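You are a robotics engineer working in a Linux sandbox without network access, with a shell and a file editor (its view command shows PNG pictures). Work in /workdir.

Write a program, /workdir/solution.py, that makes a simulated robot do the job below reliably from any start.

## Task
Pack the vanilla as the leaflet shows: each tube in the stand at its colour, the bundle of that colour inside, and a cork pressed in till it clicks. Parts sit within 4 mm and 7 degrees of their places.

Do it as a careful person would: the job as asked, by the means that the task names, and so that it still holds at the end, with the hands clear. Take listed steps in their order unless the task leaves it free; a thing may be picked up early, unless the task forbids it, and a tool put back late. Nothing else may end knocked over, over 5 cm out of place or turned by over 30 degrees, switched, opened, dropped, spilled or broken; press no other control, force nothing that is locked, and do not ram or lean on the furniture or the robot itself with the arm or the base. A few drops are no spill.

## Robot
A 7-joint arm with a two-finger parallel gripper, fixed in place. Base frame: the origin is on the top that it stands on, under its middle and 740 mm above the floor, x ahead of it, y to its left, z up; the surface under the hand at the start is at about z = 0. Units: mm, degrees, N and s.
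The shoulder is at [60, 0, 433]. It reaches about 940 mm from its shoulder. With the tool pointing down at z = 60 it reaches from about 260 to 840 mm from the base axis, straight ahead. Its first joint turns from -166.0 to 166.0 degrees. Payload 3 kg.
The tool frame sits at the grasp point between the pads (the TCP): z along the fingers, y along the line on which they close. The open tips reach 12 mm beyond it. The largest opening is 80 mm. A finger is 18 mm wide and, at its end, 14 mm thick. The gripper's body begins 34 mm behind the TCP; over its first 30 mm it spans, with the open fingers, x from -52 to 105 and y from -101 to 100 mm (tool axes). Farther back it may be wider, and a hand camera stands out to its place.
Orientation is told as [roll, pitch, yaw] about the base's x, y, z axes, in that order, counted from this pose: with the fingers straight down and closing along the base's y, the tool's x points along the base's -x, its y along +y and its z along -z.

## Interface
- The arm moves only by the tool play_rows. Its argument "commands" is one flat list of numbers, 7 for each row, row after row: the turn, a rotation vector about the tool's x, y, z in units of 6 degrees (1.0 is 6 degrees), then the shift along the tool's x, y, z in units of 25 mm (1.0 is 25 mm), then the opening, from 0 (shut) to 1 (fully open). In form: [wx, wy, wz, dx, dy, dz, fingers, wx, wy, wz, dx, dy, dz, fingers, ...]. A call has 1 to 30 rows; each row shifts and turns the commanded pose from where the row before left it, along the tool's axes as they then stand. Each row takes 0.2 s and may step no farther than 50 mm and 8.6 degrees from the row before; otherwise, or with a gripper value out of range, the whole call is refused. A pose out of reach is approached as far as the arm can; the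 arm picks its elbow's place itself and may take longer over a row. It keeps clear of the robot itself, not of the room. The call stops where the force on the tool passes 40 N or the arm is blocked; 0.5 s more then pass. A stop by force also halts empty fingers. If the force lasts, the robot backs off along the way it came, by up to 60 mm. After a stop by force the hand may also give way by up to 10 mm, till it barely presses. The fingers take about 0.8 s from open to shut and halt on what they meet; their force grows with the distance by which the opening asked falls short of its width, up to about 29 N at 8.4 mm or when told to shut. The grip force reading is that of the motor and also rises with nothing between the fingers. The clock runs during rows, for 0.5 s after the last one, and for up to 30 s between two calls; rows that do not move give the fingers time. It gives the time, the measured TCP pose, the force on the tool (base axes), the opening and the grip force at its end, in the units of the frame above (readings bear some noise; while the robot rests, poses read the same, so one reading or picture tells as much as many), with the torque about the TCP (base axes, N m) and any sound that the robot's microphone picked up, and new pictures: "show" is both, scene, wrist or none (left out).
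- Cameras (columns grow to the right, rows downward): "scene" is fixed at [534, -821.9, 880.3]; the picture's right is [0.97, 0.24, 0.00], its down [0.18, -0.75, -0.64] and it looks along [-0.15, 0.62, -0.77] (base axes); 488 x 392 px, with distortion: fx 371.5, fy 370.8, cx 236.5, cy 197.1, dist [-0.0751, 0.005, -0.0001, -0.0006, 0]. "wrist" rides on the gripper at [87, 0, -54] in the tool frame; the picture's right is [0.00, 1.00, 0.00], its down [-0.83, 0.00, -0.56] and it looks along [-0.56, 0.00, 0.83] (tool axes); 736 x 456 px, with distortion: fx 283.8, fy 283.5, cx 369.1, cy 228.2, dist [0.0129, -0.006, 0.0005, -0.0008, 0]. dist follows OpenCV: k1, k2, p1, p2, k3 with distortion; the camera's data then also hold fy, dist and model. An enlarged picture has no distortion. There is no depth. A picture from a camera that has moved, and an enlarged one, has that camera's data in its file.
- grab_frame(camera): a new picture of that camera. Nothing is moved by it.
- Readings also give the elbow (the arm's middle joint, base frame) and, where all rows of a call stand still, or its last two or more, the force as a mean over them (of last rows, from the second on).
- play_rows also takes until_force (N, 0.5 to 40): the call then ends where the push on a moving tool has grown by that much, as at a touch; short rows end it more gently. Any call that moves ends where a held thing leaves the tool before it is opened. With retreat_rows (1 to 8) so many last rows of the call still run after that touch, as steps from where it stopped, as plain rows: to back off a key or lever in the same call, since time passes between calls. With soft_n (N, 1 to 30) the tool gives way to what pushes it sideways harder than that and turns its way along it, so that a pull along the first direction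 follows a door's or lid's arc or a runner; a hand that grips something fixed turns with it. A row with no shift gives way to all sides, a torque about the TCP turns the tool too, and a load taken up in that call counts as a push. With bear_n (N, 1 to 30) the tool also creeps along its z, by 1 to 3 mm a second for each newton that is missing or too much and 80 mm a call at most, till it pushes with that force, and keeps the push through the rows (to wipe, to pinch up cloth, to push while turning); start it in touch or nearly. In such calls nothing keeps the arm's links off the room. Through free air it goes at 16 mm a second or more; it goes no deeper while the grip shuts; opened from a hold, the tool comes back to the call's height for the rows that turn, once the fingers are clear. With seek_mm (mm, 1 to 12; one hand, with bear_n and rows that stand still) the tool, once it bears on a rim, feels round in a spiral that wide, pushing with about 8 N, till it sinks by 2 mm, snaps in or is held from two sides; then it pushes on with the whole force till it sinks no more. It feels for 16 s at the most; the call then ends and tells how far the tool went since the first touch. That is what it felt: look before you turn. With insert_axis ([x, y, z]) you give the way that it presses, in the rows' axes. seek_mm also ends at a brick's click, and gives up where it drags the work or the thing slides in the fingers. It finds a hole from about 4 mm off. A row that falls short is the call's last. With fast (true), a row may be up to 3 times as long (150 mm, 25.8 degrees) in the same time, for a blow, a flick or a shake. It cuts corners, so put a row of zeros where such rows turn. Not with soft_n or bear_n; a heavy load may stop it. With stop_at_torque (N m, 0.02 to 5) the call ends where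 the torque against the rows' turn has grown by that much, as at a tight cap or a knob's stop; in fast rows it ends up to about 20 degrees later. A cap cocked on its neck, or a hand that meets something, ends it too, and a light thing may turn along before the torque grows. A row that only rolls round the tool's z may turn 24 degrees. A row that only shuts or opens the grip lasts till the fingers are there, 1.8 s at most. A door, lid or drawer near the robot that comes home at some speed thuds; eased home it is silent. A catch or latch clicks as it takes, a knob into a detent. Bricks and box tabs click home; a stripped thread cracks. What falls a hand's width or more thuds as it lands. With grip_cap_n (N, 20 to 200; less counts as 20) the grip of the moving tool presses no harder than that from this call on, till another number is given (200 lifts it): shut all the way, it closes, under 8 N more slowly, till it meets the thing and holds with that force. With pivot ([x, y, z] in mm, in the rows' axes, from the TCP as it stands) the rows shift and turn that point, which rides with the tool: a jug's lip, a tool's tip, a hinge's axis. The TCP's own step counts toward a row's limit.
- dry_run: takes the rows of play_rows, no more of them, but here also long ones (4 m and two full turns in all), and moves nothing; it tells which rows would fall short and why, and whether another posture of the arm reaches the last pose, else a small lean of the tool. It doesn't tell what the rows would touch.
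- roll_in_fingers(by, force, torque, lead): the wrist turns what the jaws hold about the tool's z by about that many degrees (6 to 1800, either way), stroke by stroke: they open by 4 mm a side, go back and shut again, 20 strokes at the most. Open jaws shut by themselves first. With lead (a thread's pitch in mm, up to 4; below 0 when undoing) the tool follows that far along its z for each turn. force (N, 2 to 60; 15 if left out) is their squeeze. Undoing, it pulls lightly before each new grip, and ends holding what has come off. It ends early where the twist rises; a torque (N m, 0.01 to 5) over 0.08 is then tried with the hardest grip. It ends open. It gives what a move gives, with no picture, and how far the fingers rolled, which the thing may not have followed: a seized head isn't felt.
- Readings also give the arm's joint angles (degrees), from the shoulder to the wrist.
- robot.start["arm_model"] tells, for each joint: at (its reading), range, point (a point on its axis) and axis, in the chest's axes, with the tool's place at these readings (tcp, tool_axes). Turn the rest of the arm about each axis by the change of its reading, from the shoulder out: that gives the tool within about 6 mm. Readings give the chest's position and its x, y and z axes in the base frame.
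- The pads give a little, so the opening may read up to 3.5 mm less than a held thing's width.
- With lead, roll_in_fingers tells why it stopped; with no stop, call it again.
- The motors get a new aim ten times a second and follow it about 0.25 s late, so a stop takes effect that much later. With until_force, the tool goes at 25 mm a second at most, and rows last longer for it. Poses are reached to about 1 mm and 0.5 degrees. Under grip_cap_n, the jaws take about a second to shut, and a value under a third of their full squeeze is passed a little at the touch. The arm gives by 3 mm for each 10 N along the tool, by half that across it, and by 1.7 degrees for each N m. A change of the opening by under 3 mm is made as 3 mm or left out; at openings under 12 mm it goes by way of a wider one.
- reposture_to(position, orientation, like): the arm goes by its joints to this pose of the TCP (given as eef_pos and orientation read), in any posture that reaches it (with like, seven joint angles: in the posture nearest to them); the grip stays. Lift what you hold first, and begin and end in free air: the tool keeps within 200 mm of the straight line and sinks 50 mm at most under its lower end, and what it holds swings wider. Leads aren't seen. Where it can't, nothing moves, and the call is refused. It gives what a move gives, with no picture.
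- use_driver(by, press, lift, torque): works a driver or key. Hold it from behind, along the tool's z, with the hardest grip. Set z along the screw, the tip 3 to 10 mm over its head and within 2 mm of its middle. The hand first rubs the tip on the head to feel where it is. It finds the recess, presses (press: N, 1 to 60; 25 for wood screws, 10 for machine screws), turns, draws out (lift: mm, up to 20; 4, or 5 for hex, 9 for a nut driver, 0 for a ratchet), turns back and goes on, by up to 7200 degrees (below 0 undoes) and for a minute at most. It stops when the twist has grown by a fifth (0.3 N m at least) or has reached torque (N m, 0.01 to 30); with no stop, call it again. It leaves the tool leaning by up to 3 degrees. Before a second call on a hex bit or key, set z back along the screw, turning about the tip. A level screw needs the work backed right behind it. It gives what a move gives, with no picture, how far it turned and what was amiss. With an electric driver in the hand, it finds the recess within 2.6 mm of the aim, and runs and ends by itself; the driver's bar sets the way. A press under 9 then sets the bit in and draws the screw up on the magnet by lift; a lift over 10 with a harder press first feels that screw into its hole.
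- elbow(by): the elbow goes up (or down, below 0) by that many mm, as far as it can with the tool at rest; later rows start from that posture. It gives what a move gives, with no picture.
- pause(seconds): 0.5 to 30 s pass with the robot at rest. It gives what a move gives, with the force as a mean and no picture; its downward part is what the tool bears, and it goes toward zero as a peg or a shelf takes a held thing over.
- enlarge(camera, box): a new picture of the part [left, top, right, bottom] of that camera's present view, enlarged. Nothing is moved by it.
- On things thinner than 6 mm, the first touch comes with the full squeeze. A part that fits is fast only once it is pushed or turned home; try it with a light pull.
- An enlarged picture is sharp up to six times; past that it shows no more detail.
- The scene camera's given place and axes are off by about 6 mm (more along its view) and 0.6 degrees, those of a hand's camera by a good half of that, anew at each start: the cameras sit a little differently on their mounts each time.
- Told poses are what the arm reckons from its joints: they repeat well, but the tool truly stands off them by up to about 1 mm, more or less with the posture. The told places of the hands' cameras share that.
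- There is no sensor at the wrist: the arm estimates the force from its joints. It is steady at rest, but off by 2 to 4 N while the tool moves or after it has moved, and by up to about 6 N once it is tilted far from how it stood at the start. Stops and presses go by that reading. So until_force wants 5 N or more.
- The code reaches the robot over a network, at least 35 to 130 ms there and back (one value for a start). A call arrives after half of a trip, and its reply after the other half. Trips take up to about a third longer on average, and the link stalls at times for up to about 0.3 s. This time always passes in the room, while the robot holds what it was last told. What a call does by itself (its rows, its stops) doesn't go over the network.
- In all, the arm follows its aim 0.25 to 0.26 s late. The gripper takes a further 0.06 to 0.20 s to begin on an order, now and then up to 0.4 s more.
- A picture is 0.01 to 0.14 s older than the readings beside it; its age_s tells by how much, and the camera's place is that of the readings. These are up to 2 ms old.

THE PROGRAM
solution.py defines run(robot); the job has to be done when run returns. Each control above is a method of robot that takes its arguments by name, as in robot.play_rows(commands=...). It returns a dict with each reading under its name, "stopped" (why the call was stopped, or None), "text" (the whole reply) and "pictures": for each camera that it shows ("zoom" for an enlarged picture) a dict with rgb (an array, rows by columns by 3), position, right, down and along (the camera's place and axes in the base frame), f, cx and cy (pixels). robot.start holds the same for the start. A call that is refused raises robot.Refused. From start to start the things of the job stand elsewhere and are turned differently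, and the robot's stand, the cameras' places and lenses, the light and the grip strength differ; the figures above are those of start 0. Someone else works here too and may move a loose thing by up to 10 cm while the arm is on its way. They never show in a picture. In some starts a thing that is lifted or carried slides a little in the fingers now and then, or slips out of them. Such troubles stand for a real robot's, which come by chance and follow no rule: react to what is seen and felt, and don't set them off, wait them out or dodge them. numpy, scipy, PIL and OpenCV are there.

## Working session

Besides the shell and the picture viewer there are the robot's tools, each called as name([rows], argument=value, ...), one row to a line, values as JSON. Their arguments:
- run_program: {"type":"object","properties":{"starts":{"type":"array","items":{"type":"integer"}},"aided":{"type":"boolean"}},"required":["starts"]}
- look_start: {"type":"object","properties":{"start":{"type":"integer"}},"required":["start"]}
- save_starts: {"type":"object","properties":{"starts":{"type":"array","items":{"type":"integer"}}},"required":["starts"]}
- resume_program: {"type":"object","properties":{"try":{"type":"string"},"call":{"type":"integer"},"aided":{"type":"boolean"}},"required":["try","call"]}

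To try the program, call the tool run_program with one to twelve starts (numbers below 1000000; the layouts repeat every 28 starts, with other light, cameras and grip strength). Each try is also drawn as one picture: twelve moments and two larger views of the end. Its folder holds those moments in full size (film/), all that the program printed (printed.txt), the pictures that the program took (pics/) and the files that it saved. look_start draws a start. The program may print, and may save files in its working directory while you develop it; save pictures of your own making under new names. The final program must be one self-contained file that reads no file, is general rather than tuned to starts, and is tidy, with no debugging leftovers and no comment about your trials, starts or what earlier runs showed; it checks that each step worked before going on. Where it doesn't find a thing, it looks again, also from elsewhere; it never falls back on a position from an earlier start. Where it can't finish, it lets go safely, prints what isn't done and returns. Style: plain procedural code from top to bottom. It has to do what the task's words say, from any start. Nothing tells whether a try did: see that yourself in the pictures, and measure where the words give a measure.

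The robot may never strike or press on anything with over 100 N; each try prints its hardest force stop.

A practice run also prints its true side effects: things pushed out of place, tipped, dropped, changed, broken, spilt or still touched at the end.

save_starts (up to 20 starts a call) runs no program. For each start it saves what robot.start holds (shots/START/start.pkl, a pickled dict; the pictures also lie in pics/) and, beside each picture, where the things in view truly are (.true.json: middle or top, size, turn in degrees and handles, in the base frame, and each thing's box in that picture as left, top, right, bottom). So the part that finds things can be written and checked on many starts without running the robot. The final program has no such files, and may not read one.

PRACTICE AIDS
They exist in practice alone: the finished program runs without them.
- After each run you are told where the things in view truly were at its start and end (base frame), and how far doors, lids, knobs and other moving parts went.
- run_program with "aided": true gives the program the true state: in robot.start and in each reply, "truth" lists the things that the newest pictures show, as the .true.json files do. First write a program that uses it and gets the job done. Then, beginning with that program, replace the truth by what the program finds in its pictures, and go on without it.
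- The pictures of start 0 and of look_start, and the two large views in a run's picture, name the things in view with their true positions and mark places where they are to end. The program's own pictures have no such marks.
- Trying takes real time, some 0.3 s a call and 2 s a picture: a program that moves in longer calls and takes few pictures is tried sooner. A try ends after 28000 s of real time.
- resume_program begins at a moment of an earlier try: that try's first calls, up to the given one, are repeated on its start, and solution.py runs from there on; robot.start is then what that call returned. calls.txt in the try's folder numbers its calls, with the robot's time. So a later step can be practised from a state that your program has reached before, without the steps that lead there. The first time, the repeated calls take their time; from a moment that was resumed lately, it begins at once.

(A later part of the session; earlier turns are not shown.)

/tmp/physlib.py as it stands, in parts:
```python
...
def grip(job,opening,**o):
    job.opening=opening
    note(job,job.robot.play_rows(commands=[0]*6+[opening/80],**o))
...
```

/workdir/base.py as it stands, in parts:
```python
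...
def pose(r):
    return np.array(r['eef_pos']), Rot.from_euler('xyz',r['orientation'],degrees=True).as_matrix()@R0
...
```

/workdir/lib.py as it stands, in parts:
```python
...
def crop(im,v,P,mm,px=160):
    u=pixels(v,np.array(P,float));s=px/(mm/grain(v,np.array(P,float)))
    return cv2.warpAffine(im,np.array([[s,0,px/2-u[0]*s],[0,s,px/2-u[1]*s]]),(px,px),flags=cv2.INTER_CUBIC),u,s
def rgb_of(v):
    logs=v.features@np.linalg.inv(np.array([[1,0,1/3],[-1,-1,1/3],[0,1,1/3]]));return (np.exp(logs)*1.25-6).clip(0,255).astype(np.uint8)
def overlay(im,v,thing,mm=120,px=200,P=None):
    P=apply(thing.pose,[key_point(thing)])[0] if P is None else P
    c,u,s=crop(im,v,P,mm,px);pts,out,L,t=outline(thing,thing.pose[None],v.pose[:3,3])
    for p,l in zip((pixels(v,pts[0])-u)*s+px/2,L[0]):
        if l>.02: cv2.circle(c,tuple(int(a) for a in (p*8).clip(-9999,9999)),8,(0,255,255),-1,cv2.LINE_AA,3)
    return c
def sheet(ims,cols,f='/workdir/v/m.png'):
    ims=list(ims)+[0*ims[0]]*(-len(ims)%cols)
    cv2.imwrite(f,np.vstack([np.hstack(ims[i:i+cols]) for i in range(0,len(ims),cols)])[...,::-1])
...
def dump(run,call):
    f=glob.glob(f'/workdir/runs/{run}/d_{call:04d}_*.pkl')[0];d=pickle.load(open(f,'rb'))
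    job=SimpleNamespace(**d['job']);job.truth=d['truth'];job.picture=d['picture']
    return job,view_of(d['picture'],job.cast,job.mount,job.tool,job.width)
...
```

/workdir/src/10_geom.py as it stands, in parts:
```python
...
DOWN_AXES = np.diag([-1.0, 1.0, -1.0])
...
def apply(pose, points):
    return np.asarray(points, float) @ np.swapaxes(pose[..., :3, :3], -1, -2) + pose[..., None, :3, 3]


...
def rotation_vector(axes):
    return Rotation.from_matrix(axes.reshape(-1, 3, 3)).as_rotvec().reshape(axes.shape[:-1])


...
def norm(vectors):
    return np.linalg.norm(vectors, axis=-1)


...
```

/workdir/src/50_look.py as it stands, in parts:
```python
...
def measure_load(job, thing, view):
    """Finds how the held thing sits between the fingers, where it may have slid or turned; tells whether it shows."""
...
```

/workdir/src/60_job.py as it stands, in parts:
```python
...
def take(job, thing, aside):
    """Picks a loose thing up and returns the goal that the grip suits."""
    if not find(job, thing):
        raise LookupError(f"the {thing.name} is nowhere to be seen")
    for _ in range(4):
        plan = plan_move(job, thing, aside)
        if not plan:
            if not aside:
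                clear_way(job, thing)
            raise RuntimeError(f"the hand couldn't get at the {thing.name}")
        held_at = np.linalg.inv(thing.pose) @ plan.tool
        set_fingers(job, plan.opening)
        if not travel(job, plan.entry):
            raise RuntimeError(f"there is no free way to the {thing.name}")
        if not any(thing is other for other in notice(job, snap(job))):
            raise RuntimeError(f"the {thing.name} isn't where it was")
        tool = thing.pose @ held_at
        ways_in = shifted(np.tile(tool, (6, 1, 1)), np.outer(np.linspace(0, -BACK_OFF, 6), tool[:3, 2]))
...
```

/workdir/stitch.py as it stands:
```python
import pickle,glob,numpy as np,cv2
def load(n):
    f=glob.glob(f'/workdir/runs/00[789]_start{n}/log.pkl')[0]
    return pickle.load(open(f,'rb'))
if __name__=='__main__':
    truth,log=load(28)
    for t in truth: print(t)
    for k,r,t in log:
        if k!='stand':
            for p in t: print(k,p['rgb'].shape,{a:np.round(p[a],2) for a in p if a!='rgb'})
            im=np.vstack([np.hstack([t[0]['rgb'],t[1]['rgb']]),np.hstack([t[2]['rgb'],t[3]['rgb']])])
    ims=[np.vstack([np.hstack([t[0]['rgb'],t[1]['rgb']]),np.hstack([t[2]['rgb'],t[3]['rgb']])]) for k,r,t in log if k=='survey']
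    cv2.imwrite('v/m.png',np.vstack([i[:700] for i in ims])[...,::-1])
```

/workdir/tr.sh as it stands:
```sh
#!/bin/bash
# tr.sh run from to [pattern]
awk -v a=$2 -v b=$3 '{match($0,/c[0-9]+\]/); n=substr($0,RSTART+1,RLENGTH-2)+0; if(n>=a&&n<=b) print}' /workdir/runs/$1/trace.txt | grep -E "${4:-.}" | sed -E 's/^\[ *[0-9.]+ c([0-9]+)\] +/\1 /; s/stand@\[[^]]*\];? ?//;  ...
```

```bash
cd /workdir; ./tr.sh 017_start14 380 740 'DROP|pack|plan_move|measure|!rep|limit|seated|notice' | sed 's/RuntimeError//' | cut -c1-180 | head -50
```

```text
381 notice  cork@[296,-495,14]
381 plan_move cork cost 2.7 final True to [240,-370,146] up 1.0 grip [0,0,25] lean [0,0,0] open 56 q [-39,43,-21,121,38,23,-139]
385 notice  cork@[293,-494,14]
392 !TEST DROP cork [101.1,-629.4,552]
396 notice  cork@[45,-689,14] e[5.2,0.9,0.5]; cork@[106,-558,13]; cork@[107,-383,13]t180 e[3.6,-3,0.5]
400 notice  cork@[104,-380,13]t180
400 plan_move cork cost 21.4 final False to [317,-23,27] up -1.0 grip [-2,0,10] lean [-0,-128,-0] open 56 q [-120,45,15,125,34,53,19]
405 notice  cork@[105,-381,13]t180 e[1.7,-1.1,0.5]
414 measure_load cork True cork@[318,-26,58]t156 grip [2.1,-0.2,10] rot [0,-151.3,-0] axis [-0.17,0.362,-0.917]
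418 measure_load cork True cork@[319,-23,52]t176 e[4.1,-0.4,-7.4] grip [5.3,-0.5,3.3] rot [0,-155.2,-0] axis [-0.064,0.019,-0.998]
421 measure_load cork True cork@[317,-24,58]t180 e[4.8,0.4,-6.8] grip [5.3,-0.6,3.4] rot [0,-155.2,-0] axis [0.001,0.001,-1]
424 measure_load cork True cork@[317,-23,14]t180 e[5,0.9,-7] grip [5.4,-0.7,3.4] rot [0,-155.2,-0.1] axis [0.001,0.001,-1]
432 notice  cork@[326,-25,13]t180
432 plan_move cork cost 22.0 final False to [-28,-418,27] up -1.0 grip [-2,0,10] lean [-0,-128,-0] open 56 q [-50,40,17,141,27,46,12]
439 notice  cork@[326,-24,13]t180 e[2,1.6,0.5]; mug@[535,107,48] e[-4.6,-13.1,0.5]
448 measure_load cork True cork@[-29,-420,61]t156 e[1.4,-2.3,2.6] grip [0.7,-0.3,12.2] rot [0,-151.7,-0] axis [0.125,0.382,-0.915]
451 measure_load cork True cork@[-28,-418,58]t180 e[1.3,-0.7,3.3] grip [0.8,-0.4,12.2] rot [0,-151.7,-0] axis [0.002,0.002,-1]
454 measure_load cork True cork@[-28,-418,21]t180 e[1.8,-1.3,3.1] grip [0.7,-0.4,12.2] rot [0,-151.7,-0] axis [-0.001,-0.001,-1]
461 notice  cork@[-32,-427,13]t180; cork@[45,-689,14] e[5.2,0.9,0.5]
461 plan_move cork cost 21.6 final False to [305,-70,27] up -1.0 grip [-2,0,10] lean [-0,-128,-0] open 56 q [-85,57,-8,94,-10,79,-15]
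466 notice  cork@[-30,-426,13]t180 e[2.3,1.4,0.5]
475 measure_load cork True cork@[306,-71,58]t153 e[1.9,0.1,-1] grip [1.3,-0.4,9.5] rot [0,-155.2,-0] axis [-0.252,0.38,-0.89]
478 measure_load cork True cork@[305,-71,58]t180 e[2.2,0,-0.8] grip [1.9,-0.7,8.9] rot [0,-155.7,-0] axis [-0.006,0.002,-1]
481 measure_load cork True cork@[305,-71,18]t180 e[2.7,0.4,-1.2] grip [1.9,-0.8,8.9] rot [0,-155.7,-0] axis [-0.001,-0.001,-1]
489 notice  cork@[308,-74,13]t180
489 plan_move cork cost 21.8 final False to [-11,-270,27] up -1.0 grip [-2,0,10] lean [-0,-128,-0] open 56 q [-35,40,3,134,20,57,5]
496 notice  cork@[309,-70,13]t180 e[0.6,3.9,0.5]
505 measure_load cork True cork@[-11,-270,53]t152 e[2.4,2.3,-5.7] grip [-6.1,-0,7.1] rot [0,-100.3,-0] axis [-0.136,-0.446,-0.885]
527 pack cork
531 notice  cork@[41,-689,14]; cork@[106,-558,13]
531 plan_move cork cost 2.2 final True to [304,-367,146] up 1.0 grip [0,0,25] lean [0,0,0] open 56 q [-79,40,-5,120,10,20,-69]
535 notice  cork@[40,-687,14] e[0.5,2.6,0.5]; cork@[105,-556,13]
543 measure_load cork True cork@[306,-366,200] grip [-1.7,-0.9,25.9] rot [-0,0.9,-0] axis [-0.014,-0.007,1]
546 measure_load cork True cork@[306,-366,160] grip [-1.7,-1.3,25.9] rot [-0.1,0.9,-0] axis [-0.003,-0.004,1]
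563 notice  orange@[541,-886,36]
563 shows_seated cork True
563 pack cork
567 notice  cork@[40,-687,14] e[0.5,2.6,0.5]
567 plan_move cork cost 2.2 final True to [372,-364,146] up 1.0 grip [0,0,25] lean [0,0,0] open 56 q [-88,55,-4,89,6,36,-107]
571 notice  cork@[40,-689,14]
578 !TEST DROP cork [40.8,-688.8,245.7]
583 notice  cork@[48,-715,16]t65 e[3.8,-2,-1.3]
588 notice 
595 notice  cork@[47,-711,16]t65 e[2.8,2.5,-1.3]
595 plan_move cork cost 7.1 final True to [372,-364,146] up 1.0 grip [-2,0,22] lean [0,-50,0] open 56 q [-89,78,-3,42,1,75,-7]
602 notice  cork@[47,-716,16]t65 e[2.8,-3.1,-1.3]
612 measure_load cork True cork@[372,-366,199]t16 grip [-2,-0.2,24.3] rot [-0,-66,0] axis [-0.084,0.261,0.962]
616 measure_load cork True cork@[372,-364,202] e[0.7,2,0.6] grip [-2,-0.3,24.4] rot [-0,-66,0] axis [0.002,-0.006,1]
619 measure_load cork True cork@[372,-364,171] e[1.2,1.6,0.8] grip [-2,-0.4,24.4] rot [-0,-66,0] axis [-0.001,0.006,1]
620 !play_rows stopped: stopped in row 5: it sank and bears again,or is held from two sides heard: None F [-0.5,-0.8,4.8] pos [373.3,-362.2,174.2] w 33.1
```

```bash
cd /workdir; export OMP_NUM_THREADS=1 OPENBLAS_NUM_THREADS=1; ./tr.sh 017_start13 800 980 'DROP|pack|plan_move|measure|!rep|!play|limit|seated' | sed 's/RuntimeError//; s/stopped: the force on the tool passed its limit//' | cut -c1-200 | tail -28 | head -18;  cat > inhand.py <<'E'
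from lib import *
ims=[]
for a in sys.argv[1:]:
    run,cs=a.split(':')
    for c in cs.split(','):
        job,v=dump(run,int(c));th=[t for t in job.things if t.held][0]
        measure_load(job,th,v);im=rgb_of(v)
        P=apply(th.pose,[[0,0,13.5]])[0] if th.kind=='cork' else job.tool[:3,3];mm=80 if th.kind=='cork' else 200
        a=np.vstack([crop(im,v,P,mm,240)[0],overlay(im,v,th,mm,240,P)])
        T=[t for t in job.truth if th.kind in t['name']];t=min(T,key=lambda t:norm(np.array(t['centre'])-P)) if T else {}
        cv2.putText(a,f"{run[-2:]}/{c} lean {np.degrees(rotation_vector(th.grip[:3,:3]@DOWN_AXES))[1]:.0f} tilt {np.degrees(np.arccos(th.pose[2,2].clip(-1,1))):.0f} true {t.get('tilt')}",(2,12),0,.45,(255,255,0),1);ims.append(a)
sheet(ims,6)
E
python3 inhand.py 017_start13:376,383,397,405,526,553,621 017_start14:414,505,612,616 017_start10:334 2>&1 | tail -3
```

```text
935 travel  RAISED ('a move was  at 40 N (the readings are from after the stop); the commanded pose is now the measured one')
935 hover cork RAISED ('a move was  at 40 N (the readings are from after the stop); the commanded pose is now the measured one')
935 put cork RAISED ('a move was  at 40 N (the readings are from after the stop); the commanded pose is now the measured one')
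935 set_aside cork RAISED ('a move was  at 40 N (the readings are from after the stop); the commanded pose is now the measured one')
940 !reposture_to  at 56 N (the readings are from after the stop) heard: None F [2.4,0.2,-1.3] pos [3.8,401.5,133] w 28.7
940 travel  RAISED ('a move was  at 56 N (the readings are from after the stop); the commanded pose is now the measured one')
940 hover cork RAISED ('a move was  at 56 N (the readings are from after the stop); the commanded pose is now the measured one')
940 put cork RAISED ('a move was  at 56 N (the readings are from after the stop); the commanded pose is now the measured one')
940 set_aside cork RAISED ('a move was  at 56 N (the readings are from after the stop); the commanded pose is now the measured one')
945 !reposture_to  at 40 N (the readings are from after the stop) heard: None F [2,1.2,-2.3] pos [415.3,10.3,131.5] w 29.0
945 travel  RAISED ('a move was  at 40 N (the readings are from after the stop); the commanded pose is now the measured one')
945 hover cork RAISED ('a move was  at 40 N (the readings are from after the stop); the commanded pose is now the measured one')
945 put cork RAISED ('a move was  at 40 N (the readings are from after the stop); the commanded pose is now the measured one')
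945 set_aside cork RAISED ('a move was  at 40 N (the readings are from after the stop); the commanded pose is now the measured one')
948 !reposture_to  at 40 N (the readings are from after the stop) heard: None F [3.5,2.6,-2] pos [416.8,13.2,126.8] w 29.0
948 travel  RAISED ('a move was  at 40 N (the readings are from after the stop); the commanded pose is now the measured one')
948 hover cork RAISED ('a move was  at 40 N (the readings are from after the stop); the commanded pose is now the measured one')
948 put cork RAISED ('a move was  at 40 N (the readings are from after the stop); the commanded pose is now the measured one')
    f=glob.glob(f'/workdir/runs/{run}/d_{call:04d}_*.pkl')[0];d=pickle.load(open(f,'rb'))
      ~~~~~~~~~~~~~~~~~~~~~~~~~~~~~~~~~~~~~~~~~~~~~~~~~~~~^^^
IndexError: list index out of range
```

```bash
cd /workdir; ls; wc -l src/*; cat build.sh; cat devtail.py; free -m
```

```text
base.py
build.sh
ccol.py
cstat.py
devtail.py
inhand.py
kin.py
lib.py
mont.py
ov.py
pics
rect.py
runs
scork.py
shots
solution.py
src
start0
stitch.py
t.py
tcork.py
thand.py
tplan.py
tr.sh
tsurvey.py
ttrack.py
v
   89 src/10_geom.py
  192 src/20_arm.py
  334 src/30_sight.py
  108 src/40_move.py
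  259 src/50_look.py
  329 src/60_job.py
 1311 total
#!/bin/bash
cd /workdir
python3 - "$1" "${2:-dict()}" <<'PY'
import glob,sys
parts=[open(f).read().strip('\n') for f in sorted(glob.glob('src/*.py'))]
text='\n\n\n'.join(parts)+'\n'
if sys.argv[1]=='dev': text+=open('devtail.py').read()+'_DROPS = '+sys.argv[2]+'\n'
open('solution.py','w').write(text)
PY
python3 -c "import ast;ast.parse(open('/workdir/solution.py').read())" && wc -l solution.py


# ---------------- dev tail (not part of the final program)
import time as _time, pickle as _pickle, traceback as _tb
_L = open('trace.txt', 'w')
_S = SimpleNamespace(clock=0, depth=0, truth=[], n=0, job=None, pics=0)
def _say(*a):
    print(f'[{_S.clock:6.1f} c{_S.n}]', '  ' * _S.depth, *a, file=_L, flush=True)
def _r(v, d=1): return np.round(np.asarray(v, float), d).tolist()
class _Robot:
    def __init__(self, robot):
        self.r = robot; self.start = robot.start; self.Refused = robot.Refused
    def __getattr__(self, name):
        f = getattr(self.r, name)
        def g(**k):
            if _S.clock > 3000 or _time.process_time() > 900: raise KeyboardInterrupt('too long')
            try:
                rep = f(**k)
            except self.Refused as e:
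                _say('   !refused', name, _r(np.degrees(_S.job.q), 0), '->', _r(k.get('like', 0), 0), e)
                raise
            _S.n += 1
            _S.clock = rep.get('clock', _S.clock)
            if rep.get('truth'): _S.truth = rep['truth']
            if rep.get('stopped') or rep.get('heard'):
                _say(f'   !{name}', 'stopped:', rep.get('stopped'), 'heard:', rep.get('heard'), 'F', rep.get('contact_force'), 'pos', rep.get('eef_pos'), 'w', rep.get('gripper_width'))
            held = [t for t in _S.job.things if t.held] if _S.job else []
            if held and name in ('play_rows', 'reposture_to') and rep['gripper_width'] > 6 and _S.job.opening == 0:
                t = held[0]
                if not hasattr(t, 'drop'): t.drop = _S.rng.choice([1, 1, 2, 2, 3]) if _S.rng.random() < _DROPS.get(t.kind, 0) else -1
                t.drop -= 1
                if t.drop == 0:
                    self.r.play_rows(commands=[0, 0, 0, 0, 0, 0, (rep['gripper_width'] + 14) / 80]); rep = self.r.play_rows(commands=[0.] * 7); _S.n += 2
                    _say('   !TEST DROP', t.name, rep['eef_pos']); print('drop', t.name, _r(rep['eef_pos'], 0))
            if name == 'grab_frame':
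                _S.pics += 1; _S.picture = rep['pictures'][k['camera']]
            return rep
        return g
def _mid(t): return apply(t.pose, [np.mean(BODIES[t.kind][:2]) * UP])[0]
def _err(t):
    if t.pose is None: return f'{t.name}:?'
    c = [np.array(x['centre'], float) for x in _S.truth if t.kind in x['name'] and (t.colour is None or t.colour in x['name'])]
    m = _mid(t) if t.kind != 'stand' else t.pose[:3, 3] + 17 * UP
    if not c: return f'{t.name}@{_r(m,0)}'
    e = min((m - x for x in c), key=norm)
    return f'{t.name}@{_r(m,0)}' + (f't{np.degrees(np.arccos(np.clip(t.pose[2,2],-1,1))):.0f}' if t.kind in ('cork','tube') and t.pose[2,2] < .97 else '') + (f' e{_r(e)}' if norm(e) > 2 else '')
def _dump(tag, **k):
    job = _S.job
    state = {a: b for a, b in vars(job).items() if a != 'robot'}
    _pickle.dump(dict(job=state, truth=_S.truth, **k), open(f'd_{_S.n:04d}_{tag}.pkl', 'wb'))
def _wrap(name, post=None):
    f = globals()[name]
    def g(job, *a, **k):
        _S.job = job
        who = ' '.join(x.name for x in a if hasattr(x, 'name'))
        t0 = _time.process_time()
        if post is None: _say(name, who)
        _S.depth += post is None
        try:
            out = f(job, *a, **k)
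        except Exception as e:
            _S.depth -= post is None
            _say(name, who, 'RAISED', repr(e))
            raise
        _S.depth -= post is None
        if post: _say(name, who, post(job, out, *a), f'({_time.process_time() - t0:.1f}s)')
        return out
    globals()[name] = g
for _n in 'survey calibrate inspect find take put hover press recover set_aside pack confirm let_go clear_way lies_home'.split(): _wrap(_n)
def _snap_post(job, out):
    _dump('snap', picture=_S.picture)
    return f'tool {_r(job.tool[:3,3],0)} z {_r(job.tool[:3,2],2)}'
_wrap('snap', _snap_post)
_wrap('notice', lambda job, out, v: '; '.join(_err(t) for t in [job.stand] + out))
_wrap('measure_load', lambda job, out, t, v: f'{out} {_err(t)} grip {_r(t.grip[:3,3])} rot {_r(np.degrees(rotation_vector(t.grip[:3,:3] @ DOWN_AXES)))} axis {_r(t.pose[:3,2],3)}')
_wrap('shows_seated', lambda job, out, t, v: str(out))
_wrap('plan_move', lambda job, p, t, *a: 'None' if p is None else f'cost {p.cost:.1f} final {p.goal.final} to {_r(p.goal.pose[:3,3],0)} up {p.goal.pose[2,2]:.1f} grip {_r(p.grip[:3,3])} lean {_r(np.degrees(rotation_vector(p.grip[:3,:3] @ DOWN_AXES)))} open {p.opening} q {_r(np.degrees(p.entry),0)}')
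_wrap('travel', lambda job, out, q: f'{out} qerr {np.degrees(np.abs(job.q - q).max()):.1f} tool {_r(job.tool[:3,3],0)} w {job.width}')
_wrap('glide', lambda job, out, goal, *a: f'{out} to {_r(goal[:3,3])} off {_r(job.tool[:3,3] - goal[:3,3])} push {job.push} w {job.width}')
_wrap('set_fingers', lambda job, out, o: f'{o} -> {job.width}')
_run = run
def _dog(*a):
    raise KeyboardInterrupt('watchdog')
def run(robot):
    try:
        import signal
        signal.signal(signal.SIGVTALRM, _dog); signal.setitimer(signal.ITIMER_VIRTUAL, 1000)
    except Exception as e:
        _say('no watchdog', e)
    _S.rng = np.random.default_rng(int(sum(robot.start['eef_pos']) * 10) + int(robot.start['pictures']['wrist']['rgb'].sum()))
    try:
        _run(_Robot(robot))
    except BaseException:
        _tb.print_exc(file=_L); _L.flush()
        print('CRASH', _tb.format_exc()[-400:])
    _say('end', 'pictures', _S.pics, 'cpu', round(_time.process_time()))
    print('clock', _S.clock, 'calls', _S.n, 'pictures', _S.pics)
               total        used        free      shared  buff/cache   available
Mem:            3984         357        3347          13         508        3627
Swap:              0           0           0
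```

```bash
cd /workdir; cat src/10_geom.py src/20_arm.py
```

```text
import itertools
from types import SimpleNamespace

import cv2
import numpy as np
from scipy import ndimage, optimize
from scipy.spatial.transform import Rotation

UP = np.array([0.0, 0.0, 1.0])
DOWN_AXES = np.diag([-1.0, 1.0, -1.0])


def turn(axis, angle):
    """Rotation matrices about axis 0, 1 or 2, by angles in radians."""
    angle = np.asarray(angle, float)
    i, j = (axis + 1) % 3, (axis + 2) % 3
    m = np.zeros(angle.shape + (3, 3))
    m[..., axis, axis] = 1
    m[..., i, i] = m[..., j, j] = np.cos(angle)
    m[..., j, i] = np.sin(angle)
    m[..., i, j] = -m[..., j, i]
    return m


def frame(origin=(0, 0, 0), axes=np.eye(3)):
    """Poses as 4 x 4 matrices."""
    origin, axes = np.asarray(origin, float), np.asarray(axes, float)
    pose = np.zeros(np.broadcast_shapes(origin.shape[:-1], axes.shape[:-2]) + (4, 4))
    pose[..., :3, :3], pose[..., :3, 3], pose[..., 3, 3] = axes, origin, 1
    return pose


def along(origin, axis):
    """A pose whose z lies along the axis and whose y is level."""
    axis = np.asarray(axis, float)
    lean = np.arctan2(np.hypot(axis[..., 0], axis[..., 1]), axis[..., 2])
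    return frame(origin, turn(2, np.arctan2(axis[..., 1], axis[..., 0])) @ turn(1, lean))


def aligned(pose, goal):
    """The pose brought to the goal's origin and, by the least turn, to its z axis."""
    least = Rotation.align_vectors([goal[:3, 2]], [pose[:3, 2]])[0].as_matrix()
    return frame(goal[:3, 3], least @ pose[:3, :3])


def apply(pose, points):
    return np.asarray(points, float) @ np.swapaxes(pose[..., :3, :3], -1, -2) + pose[..., None, :3, 3]


def shifted(pose, by):
    pose = np.array(pose)
    pose[..., :3, 3] += by
    return pose


def rotation_vector(axes):
    return Rotation.from_matrix(axes.reshape(-1, 3, 3)).as_rotvec().reshape(axes.shape[:-1])


def roll_pitch_yaw(axes):
    yaw = np.arctan2(axes[1, 0], axes[0, 0])
    rest = turn(2, -yaw) @ axes
    return np.degrees([np.arctan2(-rest[1, 2], rest[1, 1]), np.arctan2(-rest[2, 0], rest[0, 0]), yaw])


def norm(vectors):
    return np.linalg.norm(vectors, axis=-1)


def apart(a, b):
    """How far two poses differ: their distance, with each degree of turn counted as a millimetre."""
    return norm(a[:3, 3] - b[:3, 3]) + np.degrees(norm(rotation_vector(a[:3, :3].T @ b[:3, :3])))


def skin(low, high, pitch):
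    """Points over the faces of a box."""
    ticks = [np.linspace(a, b, int(np.ceil((b - a) / pitch)) + 1) for a, b in zip(low, high)]
    points = np.array(list(itertools.product(*ticks)))
    return points[(np.isclose(points, low) | np.isclose(points, high)).any(1)]


def rings(heights, radius, count=48):
    """Points on circles about the z axis."""
    angles = np.linspace(0, 2 * np.pi, count, endpoint=False)
    return np.array([[radius * np.cos(a), radius * np.sin(a), z] for z in heights for a in angles])


def balls(points, radius):
    return np.column_stack([points, np.full(len(points), float(radius))])
SHOULDER = np.array([60.0, 0.0, 433.0])
UPPER_ARM, FOREARM, WRIST = np.array([[82.5, 0, 316], [-82.5, 0, 384], [-88, 0, 207]])
LIMITS = np.radians([[-164, 164], [-99, 99], [-164, 164], [22, 174], [-164, 164], [-33, 140], [-209, 119]])
ELBOW_BALLS = np.array([[0, -55, 0, 70], [0, 55, 0, 70], [-55, 0, 50, 80]])
FOREARM_BALLS = np.array([[0, 0, -290, 66], [0, 0, -245, 66], [0, 30, -200, 62], [0, 65, -160, 52], [0, 80, -110, 50],
                          [0, 85, -55, 54], [0, 80, 0, 64], [0, 35, 0, 66], [0, -5, 0, 62]])
WRIST_BALLS = np.array([[-45, 0, 0, 64], [-88, 0, -45, 60], [-88, 0, 0, 60], [-88, 0, 35, 56], [-88, 0, 65, 54]])
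HAND_BALLS = np.vstack([
    balls(skin([-19, -101, -62], [19, 101, -35], 14), 3), balls(skin([-26, -101, -96], [26, 101, -76], 21), 6),
    balls(skin([-50, -15, -90], [-50, 15, -47], 15), 5), balls(skin([-28, -85, -145], [28, -45, -115], 21), 7),
    balls(rings([-112], 38, 16), 9), balls(skin([0, 50, -110], [0, 98, -110], 16), 14),
    balls(np.linspace([35, 0, -95], [80, 0, -70], 5), 11), [[87, -7, -60, 23], [87, 7, -60, 23]]])
FINGER_BALLS = np.vstack([balls(skin([-9, 0, -8], [9, 14, 12], 10), 0), balls(skin([-10, 8, -20], [10, 21, -20], 10), 0),
                          balls(skin([-10, 8, -30], [10, 26, -30], 10), 0)])
CLEAR = 40.0


def chain(q):
    """The links' axes, the elbow, the wrist and the tool's pose at these joint angles."""
    axes = [turn(2, q[..., 0])]
    for k in range(1, 7):
        axes.append(axes[-1] @ turn(2 - k % 2, q[..., k]))
    elbow = SHOULDER + axes[2] @ UPPER_ARM
    wrist = elbow + axes[3] @ FOREARM
    return axes, elbow, wrist, frame(wrist + axes[5] @ WRIST, axes[6])


def tool_at(q):
    return chain(q)[3]


def postures(tools):
    """Joint angles for each tool pose over a sweep of the last joint; NaN where there are none."""
    last = np.arange(LIMITS[6, 0] + 0.1, LIMITS[6, 1] - 0.1, 0.06)
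    sixth = tools[:, None, :3, :3] @ turn(2, -last)
    reach = tools[:, None, :3, 3] - sixth @ WRIST - SHOULDER
    a, b = norm(UPPER_ARM), norm(FOREARM)
    straight = np.arctan2(UPPER_ARM[0], UPPER_ARM[2]) - np.arctan2(FOREARM[0], FOREARM[2])
    seen6 = np.einsum("...ji,...j->...i", sixth, reach)
    with np.errstate(invalid="ignore"):
        q4 = straight + np.arccos((norm(reach) ** 2 - a * a - b * b) / (2 * a * b))
        seen4 = FOREARM + turn(1, -q4) @ UPPER_ARM
        twist = np.arcsin(-seen6[..., 1] / seen4[..., 0])
    found = []
    for q5 in (twist, np.pi - twist):
        q6 = np.arctan2(np.cos(q5) * seen4[..., 0], seen4[..., 2]) - np.arctan2(seen6[..., 0], seen6[..., 2])
        third = sixth @ turn(1, -q6) @ turn(2, -q5) @ turn(1, -q4)
        for s in (1, -1):
            q1 = np.arctan2(s * third[..., 1, 2], s * third[..., 0, 2])
            q2 = s * np.arccos(np.clip(third[..., 2, 2], -1, 1))
            q3 = np.arctan2(s * third[..., 2, 1], -s * third[..., 2, 0])
            found.append(np.stack(np.broadcast_arrays(q1, q2, q3, q4, q5, q6, last), -1))
    middle = LIMITS.mean(1)
    return (np.concatenate(found, 1) - middle + np.pi) % (2 * np.pi) - np.pi + middle


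def follow(q, goal):
    """The joint angles after a short straight move to the goal, by the least joint motion, as the arm does it."""
    for _ in range(4):
        axes, elbow, wrist, tool = chain(q)
        tip = tool[..., :3, 3]
        spins = [axes[k][..., 2 - k % 2] for k in range(7)]
        hubs = [SHOULDER, SHOULDER, SHOULDER, elbow, wrist, wrist, tip]
        rates = np.stack([np.concatenate([np.cross(s, tip - h) / 1000, s], -1) for s, h in zip(spins, hubs)], -1)
        across = np.swapaxes(rates, -1, -2)
        twist = rotation_vector(goal[..., :3, :3] @ np.swapaxes(tool[..., :3, :3], -1, -2))
        error = np.concatenate([(goal[..., :3, 3] - tip) / 1000, twist], -1)
        step = across @ np.linalg.solve(rates @ across + 1e-5 * np.eye(6), error[..., None])
        q = q + np.clip(step[..., 0], -0.25, 0.25)
    return q


def strain(q):
    """How awkward a posture is; endless beyond the joints' limits."""
    room = np.minimum(q - LIMITS[:, 0], LIMITS[:, 1] - q)
    cost = (np.maximum(0, 1 - room / 0.35) ** 2).sum(-1) * 2 + 0.25 * q[..., 2] ** 2 + 0.2 * q[..., 4] ** 2
    return np.where((room > 0.04).all(-1), cost, np.inf)


def solid(pose, half, radius=0.0):
    """An obstacle: a box, rounded about its z by the radius."""
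    return np.linalg.inv(pose), np.array(half, float), radius, pose[:3, 3], np.abs(pose[:3, :3]) @ np.add(half, [radius, radius, 0])


def clearance(points, radii, solids):
    """For each set of balls, the least distance to the solids, up to CLEAR."""
    flat = points.reshape(-1, 3)
    radii = np.broadcast_to(radii, points.shape[:-1]).reshape(-1)
    least = np.full(len(flat), CLEAR)
    x, y, z, reach = *np.array(flat.T), radii + CLEAR
    for inverse, half, radius, centre, extent in solids:
        near = np.flatnonzero(z - reach < centre[2] + extent[2])
        near = near[np.abs(x[near] - centre[0]) < extent[0] + reach[near]]
        near = near[np.abs(y[near] - centre[1]) < extent[1] + reach[near]]
        out = np.abs(apply(inverse, flat[near])) - half
        side = norm(np.maximum(out[:, :2], 0)) + np.minimum(out[:, :2].max(1), 0) - radius
        gap = np.where((side > 0) & (out[:, 2] > 0), np.hypot(side, out[:, 2]), np.maximum(side, out[:, 2]))
        least[near] = np.minimum(least[near], gap - radii[near])
    return least.reshape(points.shape[:-1]).min(-1, initial=CLEAR)


def hand_shape(opening, load=np.zeros((0, 4))):
    finger = FINGER_BALLS + [0, opening / 2, 0, 0]
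    return np.vstack([HAND_BALLS, finger, finger * [1, -1, 1, 1], load])


def hand_clearance(tools, shape, solids):
    return clearance(apply(tools, shape[:, :3]), shape[:, 3], solids)


def arm_clearance(q, solids):
    axes, elbow, wrist, _ = chain(q)
    parts = (ELBOW_BALLS, elbow, 3), (FOREARM_BALLS, wrist, 4), (WRIST_BALLS, wrist, 5)
    points = np.concatenate([apply(frame(origin, axes[k]), part[:, :3]) for part, origin, k in parts], -2)
    return clearance(points, np.concatenate([part[:, 3] for part, _, _ in parts]), solids)


def whole_clearance(q, shape, solids):
    return np.minimum(hand_clearance(tool_at(q), shape, solids), arm_clearance(q, solids))


def cramp(room):
    """The cost of having only this much room; endless where things touch."""
    return np.where(room > 1, 3 * np.maximum(0, 1 - room / 20) ** 2 + 0.3 * (1 - room / CLEAR), np.inf)


def rate_poses(tools, shape, solids, near, legs=()):
    """For each tool pose: a cost, and the best posture at the far end of the first leg.

    The legs are straight moves from the poses that have to be possible too."""
    costs, entries = np.full(len(tools), np.inf), np.zeros((len(tools), 7))
    legs = [np.broadcast_to(leg, (len(tools), 3)) for leg in legs]
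    room = hand_clearance(tools, shape, solids)
    for leg, share in itertools.product(legs, (0.25, 0.5, 0.75, 1)):
        free = room > 1
        room[free] = np.minimum(room[free], hand_clearance(shifted(tools[free], share * leg[free]), shape, solids))
    free = np.flatnonzero(room > 1)
    q = postures(tools[free])
    cost = np.nan_to_num(strain(q) + 0.15 * norm(q - near), nan=np.inf, posinf=np.inf)
    valid = np.isfinite(cost)
    cost[valid] += cramp(arm_clearance(q[valid], solids))
    best = np.argsort(cost, 1)[:, :12:3]
    row, column = np.nonzero(np.isfinite(np.take_along_axis(cost, best, 1)))
    if not len(row):
        return costs, entries
    index, chosen = free[row], q[row, best[row, column]]
    worst, q = strain(chosen) + cramp(arm_clearance(chosen, solids)), chosen
    for leg in legs[::-1]:
        q = chosen
        for share in (1 / 3, 2 / 3, 1):
            goal = shifted(tools[index], share * leg[index])
            q = follow(q, goal)
            missed = norm(tool_at(q)[:, :3, 3] - goal[:, :3, 3]) > 1
            worst = np.maximum(worst, np.where(missed, np.inf, strain(q) + cramp(arm_clearance(q, solids))))
    total = worst + cramp(room[index]) + 0.15 * norm(q - near)
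    order = np.argsort(-total)
    costs[index[order]], entries[index[order]] = total[order], q[order]
    return costs, entries


def joint_path(start, goal, shape, solids, chance):
    """Postures that lead from start to goal in straight joint moves clear of the solids; none if there is no way."""
    ends = np.array([start, goal])
    end_room, end_tips = whole_clearance(ends, shape, solids), tool_at(ends)[:, :3, 3]

    def passable(a, b, wanted):
        q = np.linspace(a, b, int(np.abs(b - a).max() / 0.025) + 2)
        tools = tool_at(q)
        way = norm(tools[:, None, :3, 3] - end_tips) + 100 * np.abs(q[:, None] - ends).max(-1)
        needed = np.minimum(wanted, (end_room - 1.5 + 0.12 * way).min(1))
        return all((whole_clearance(q[part], shape, solids) >= needed[part]).all() for part in (np.s_[::5], np.s_[:]))

    def raised(q, height):
        for _ in range(int(height / 40)):
            higher = follow(q, shifted(tool_at(q), 40 * UP))
            q = higher if np.isfinite(strain(higher)) else q
        return q

    for wanted in (30, 15, 6):
        if passable(start, goal, wanted):
            return [goal]
        leaves = [[]] + [[q] for q in (raised(start, h) for h in (80, 160, 280)) if passable(start, q, wanted)]
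        enters = [[]] + [[q] for q in (raised(goal, h) for h in (80, 160, 280)) if passable(q, goal, wanted)]
        ways = [[start] + a + b + [goal] for a in leaves for b in enters if a or b]
        for _ in range(60):
            via = start + chance.uniform(0.2, 0.8) * (goal - start) + chance.normal([0, -0.3, 0, -0.2, 0, 0, 0], 0.35)
            if np.isfinite(strain(via)):
                ways.append([start] + leaves[chance.integers(len(leaves))] + [via] + enters[chance.integers(len(enters))] + [goal])
        for way in sorted(ways, key=lambda way: norm(np.diff(way, axis=0)).sum() + 0.3 * len(way)):
            if all(passable(a, b, wanted) for a, b in zip(way, way[1:])):
                return way[1:]
    return []
```

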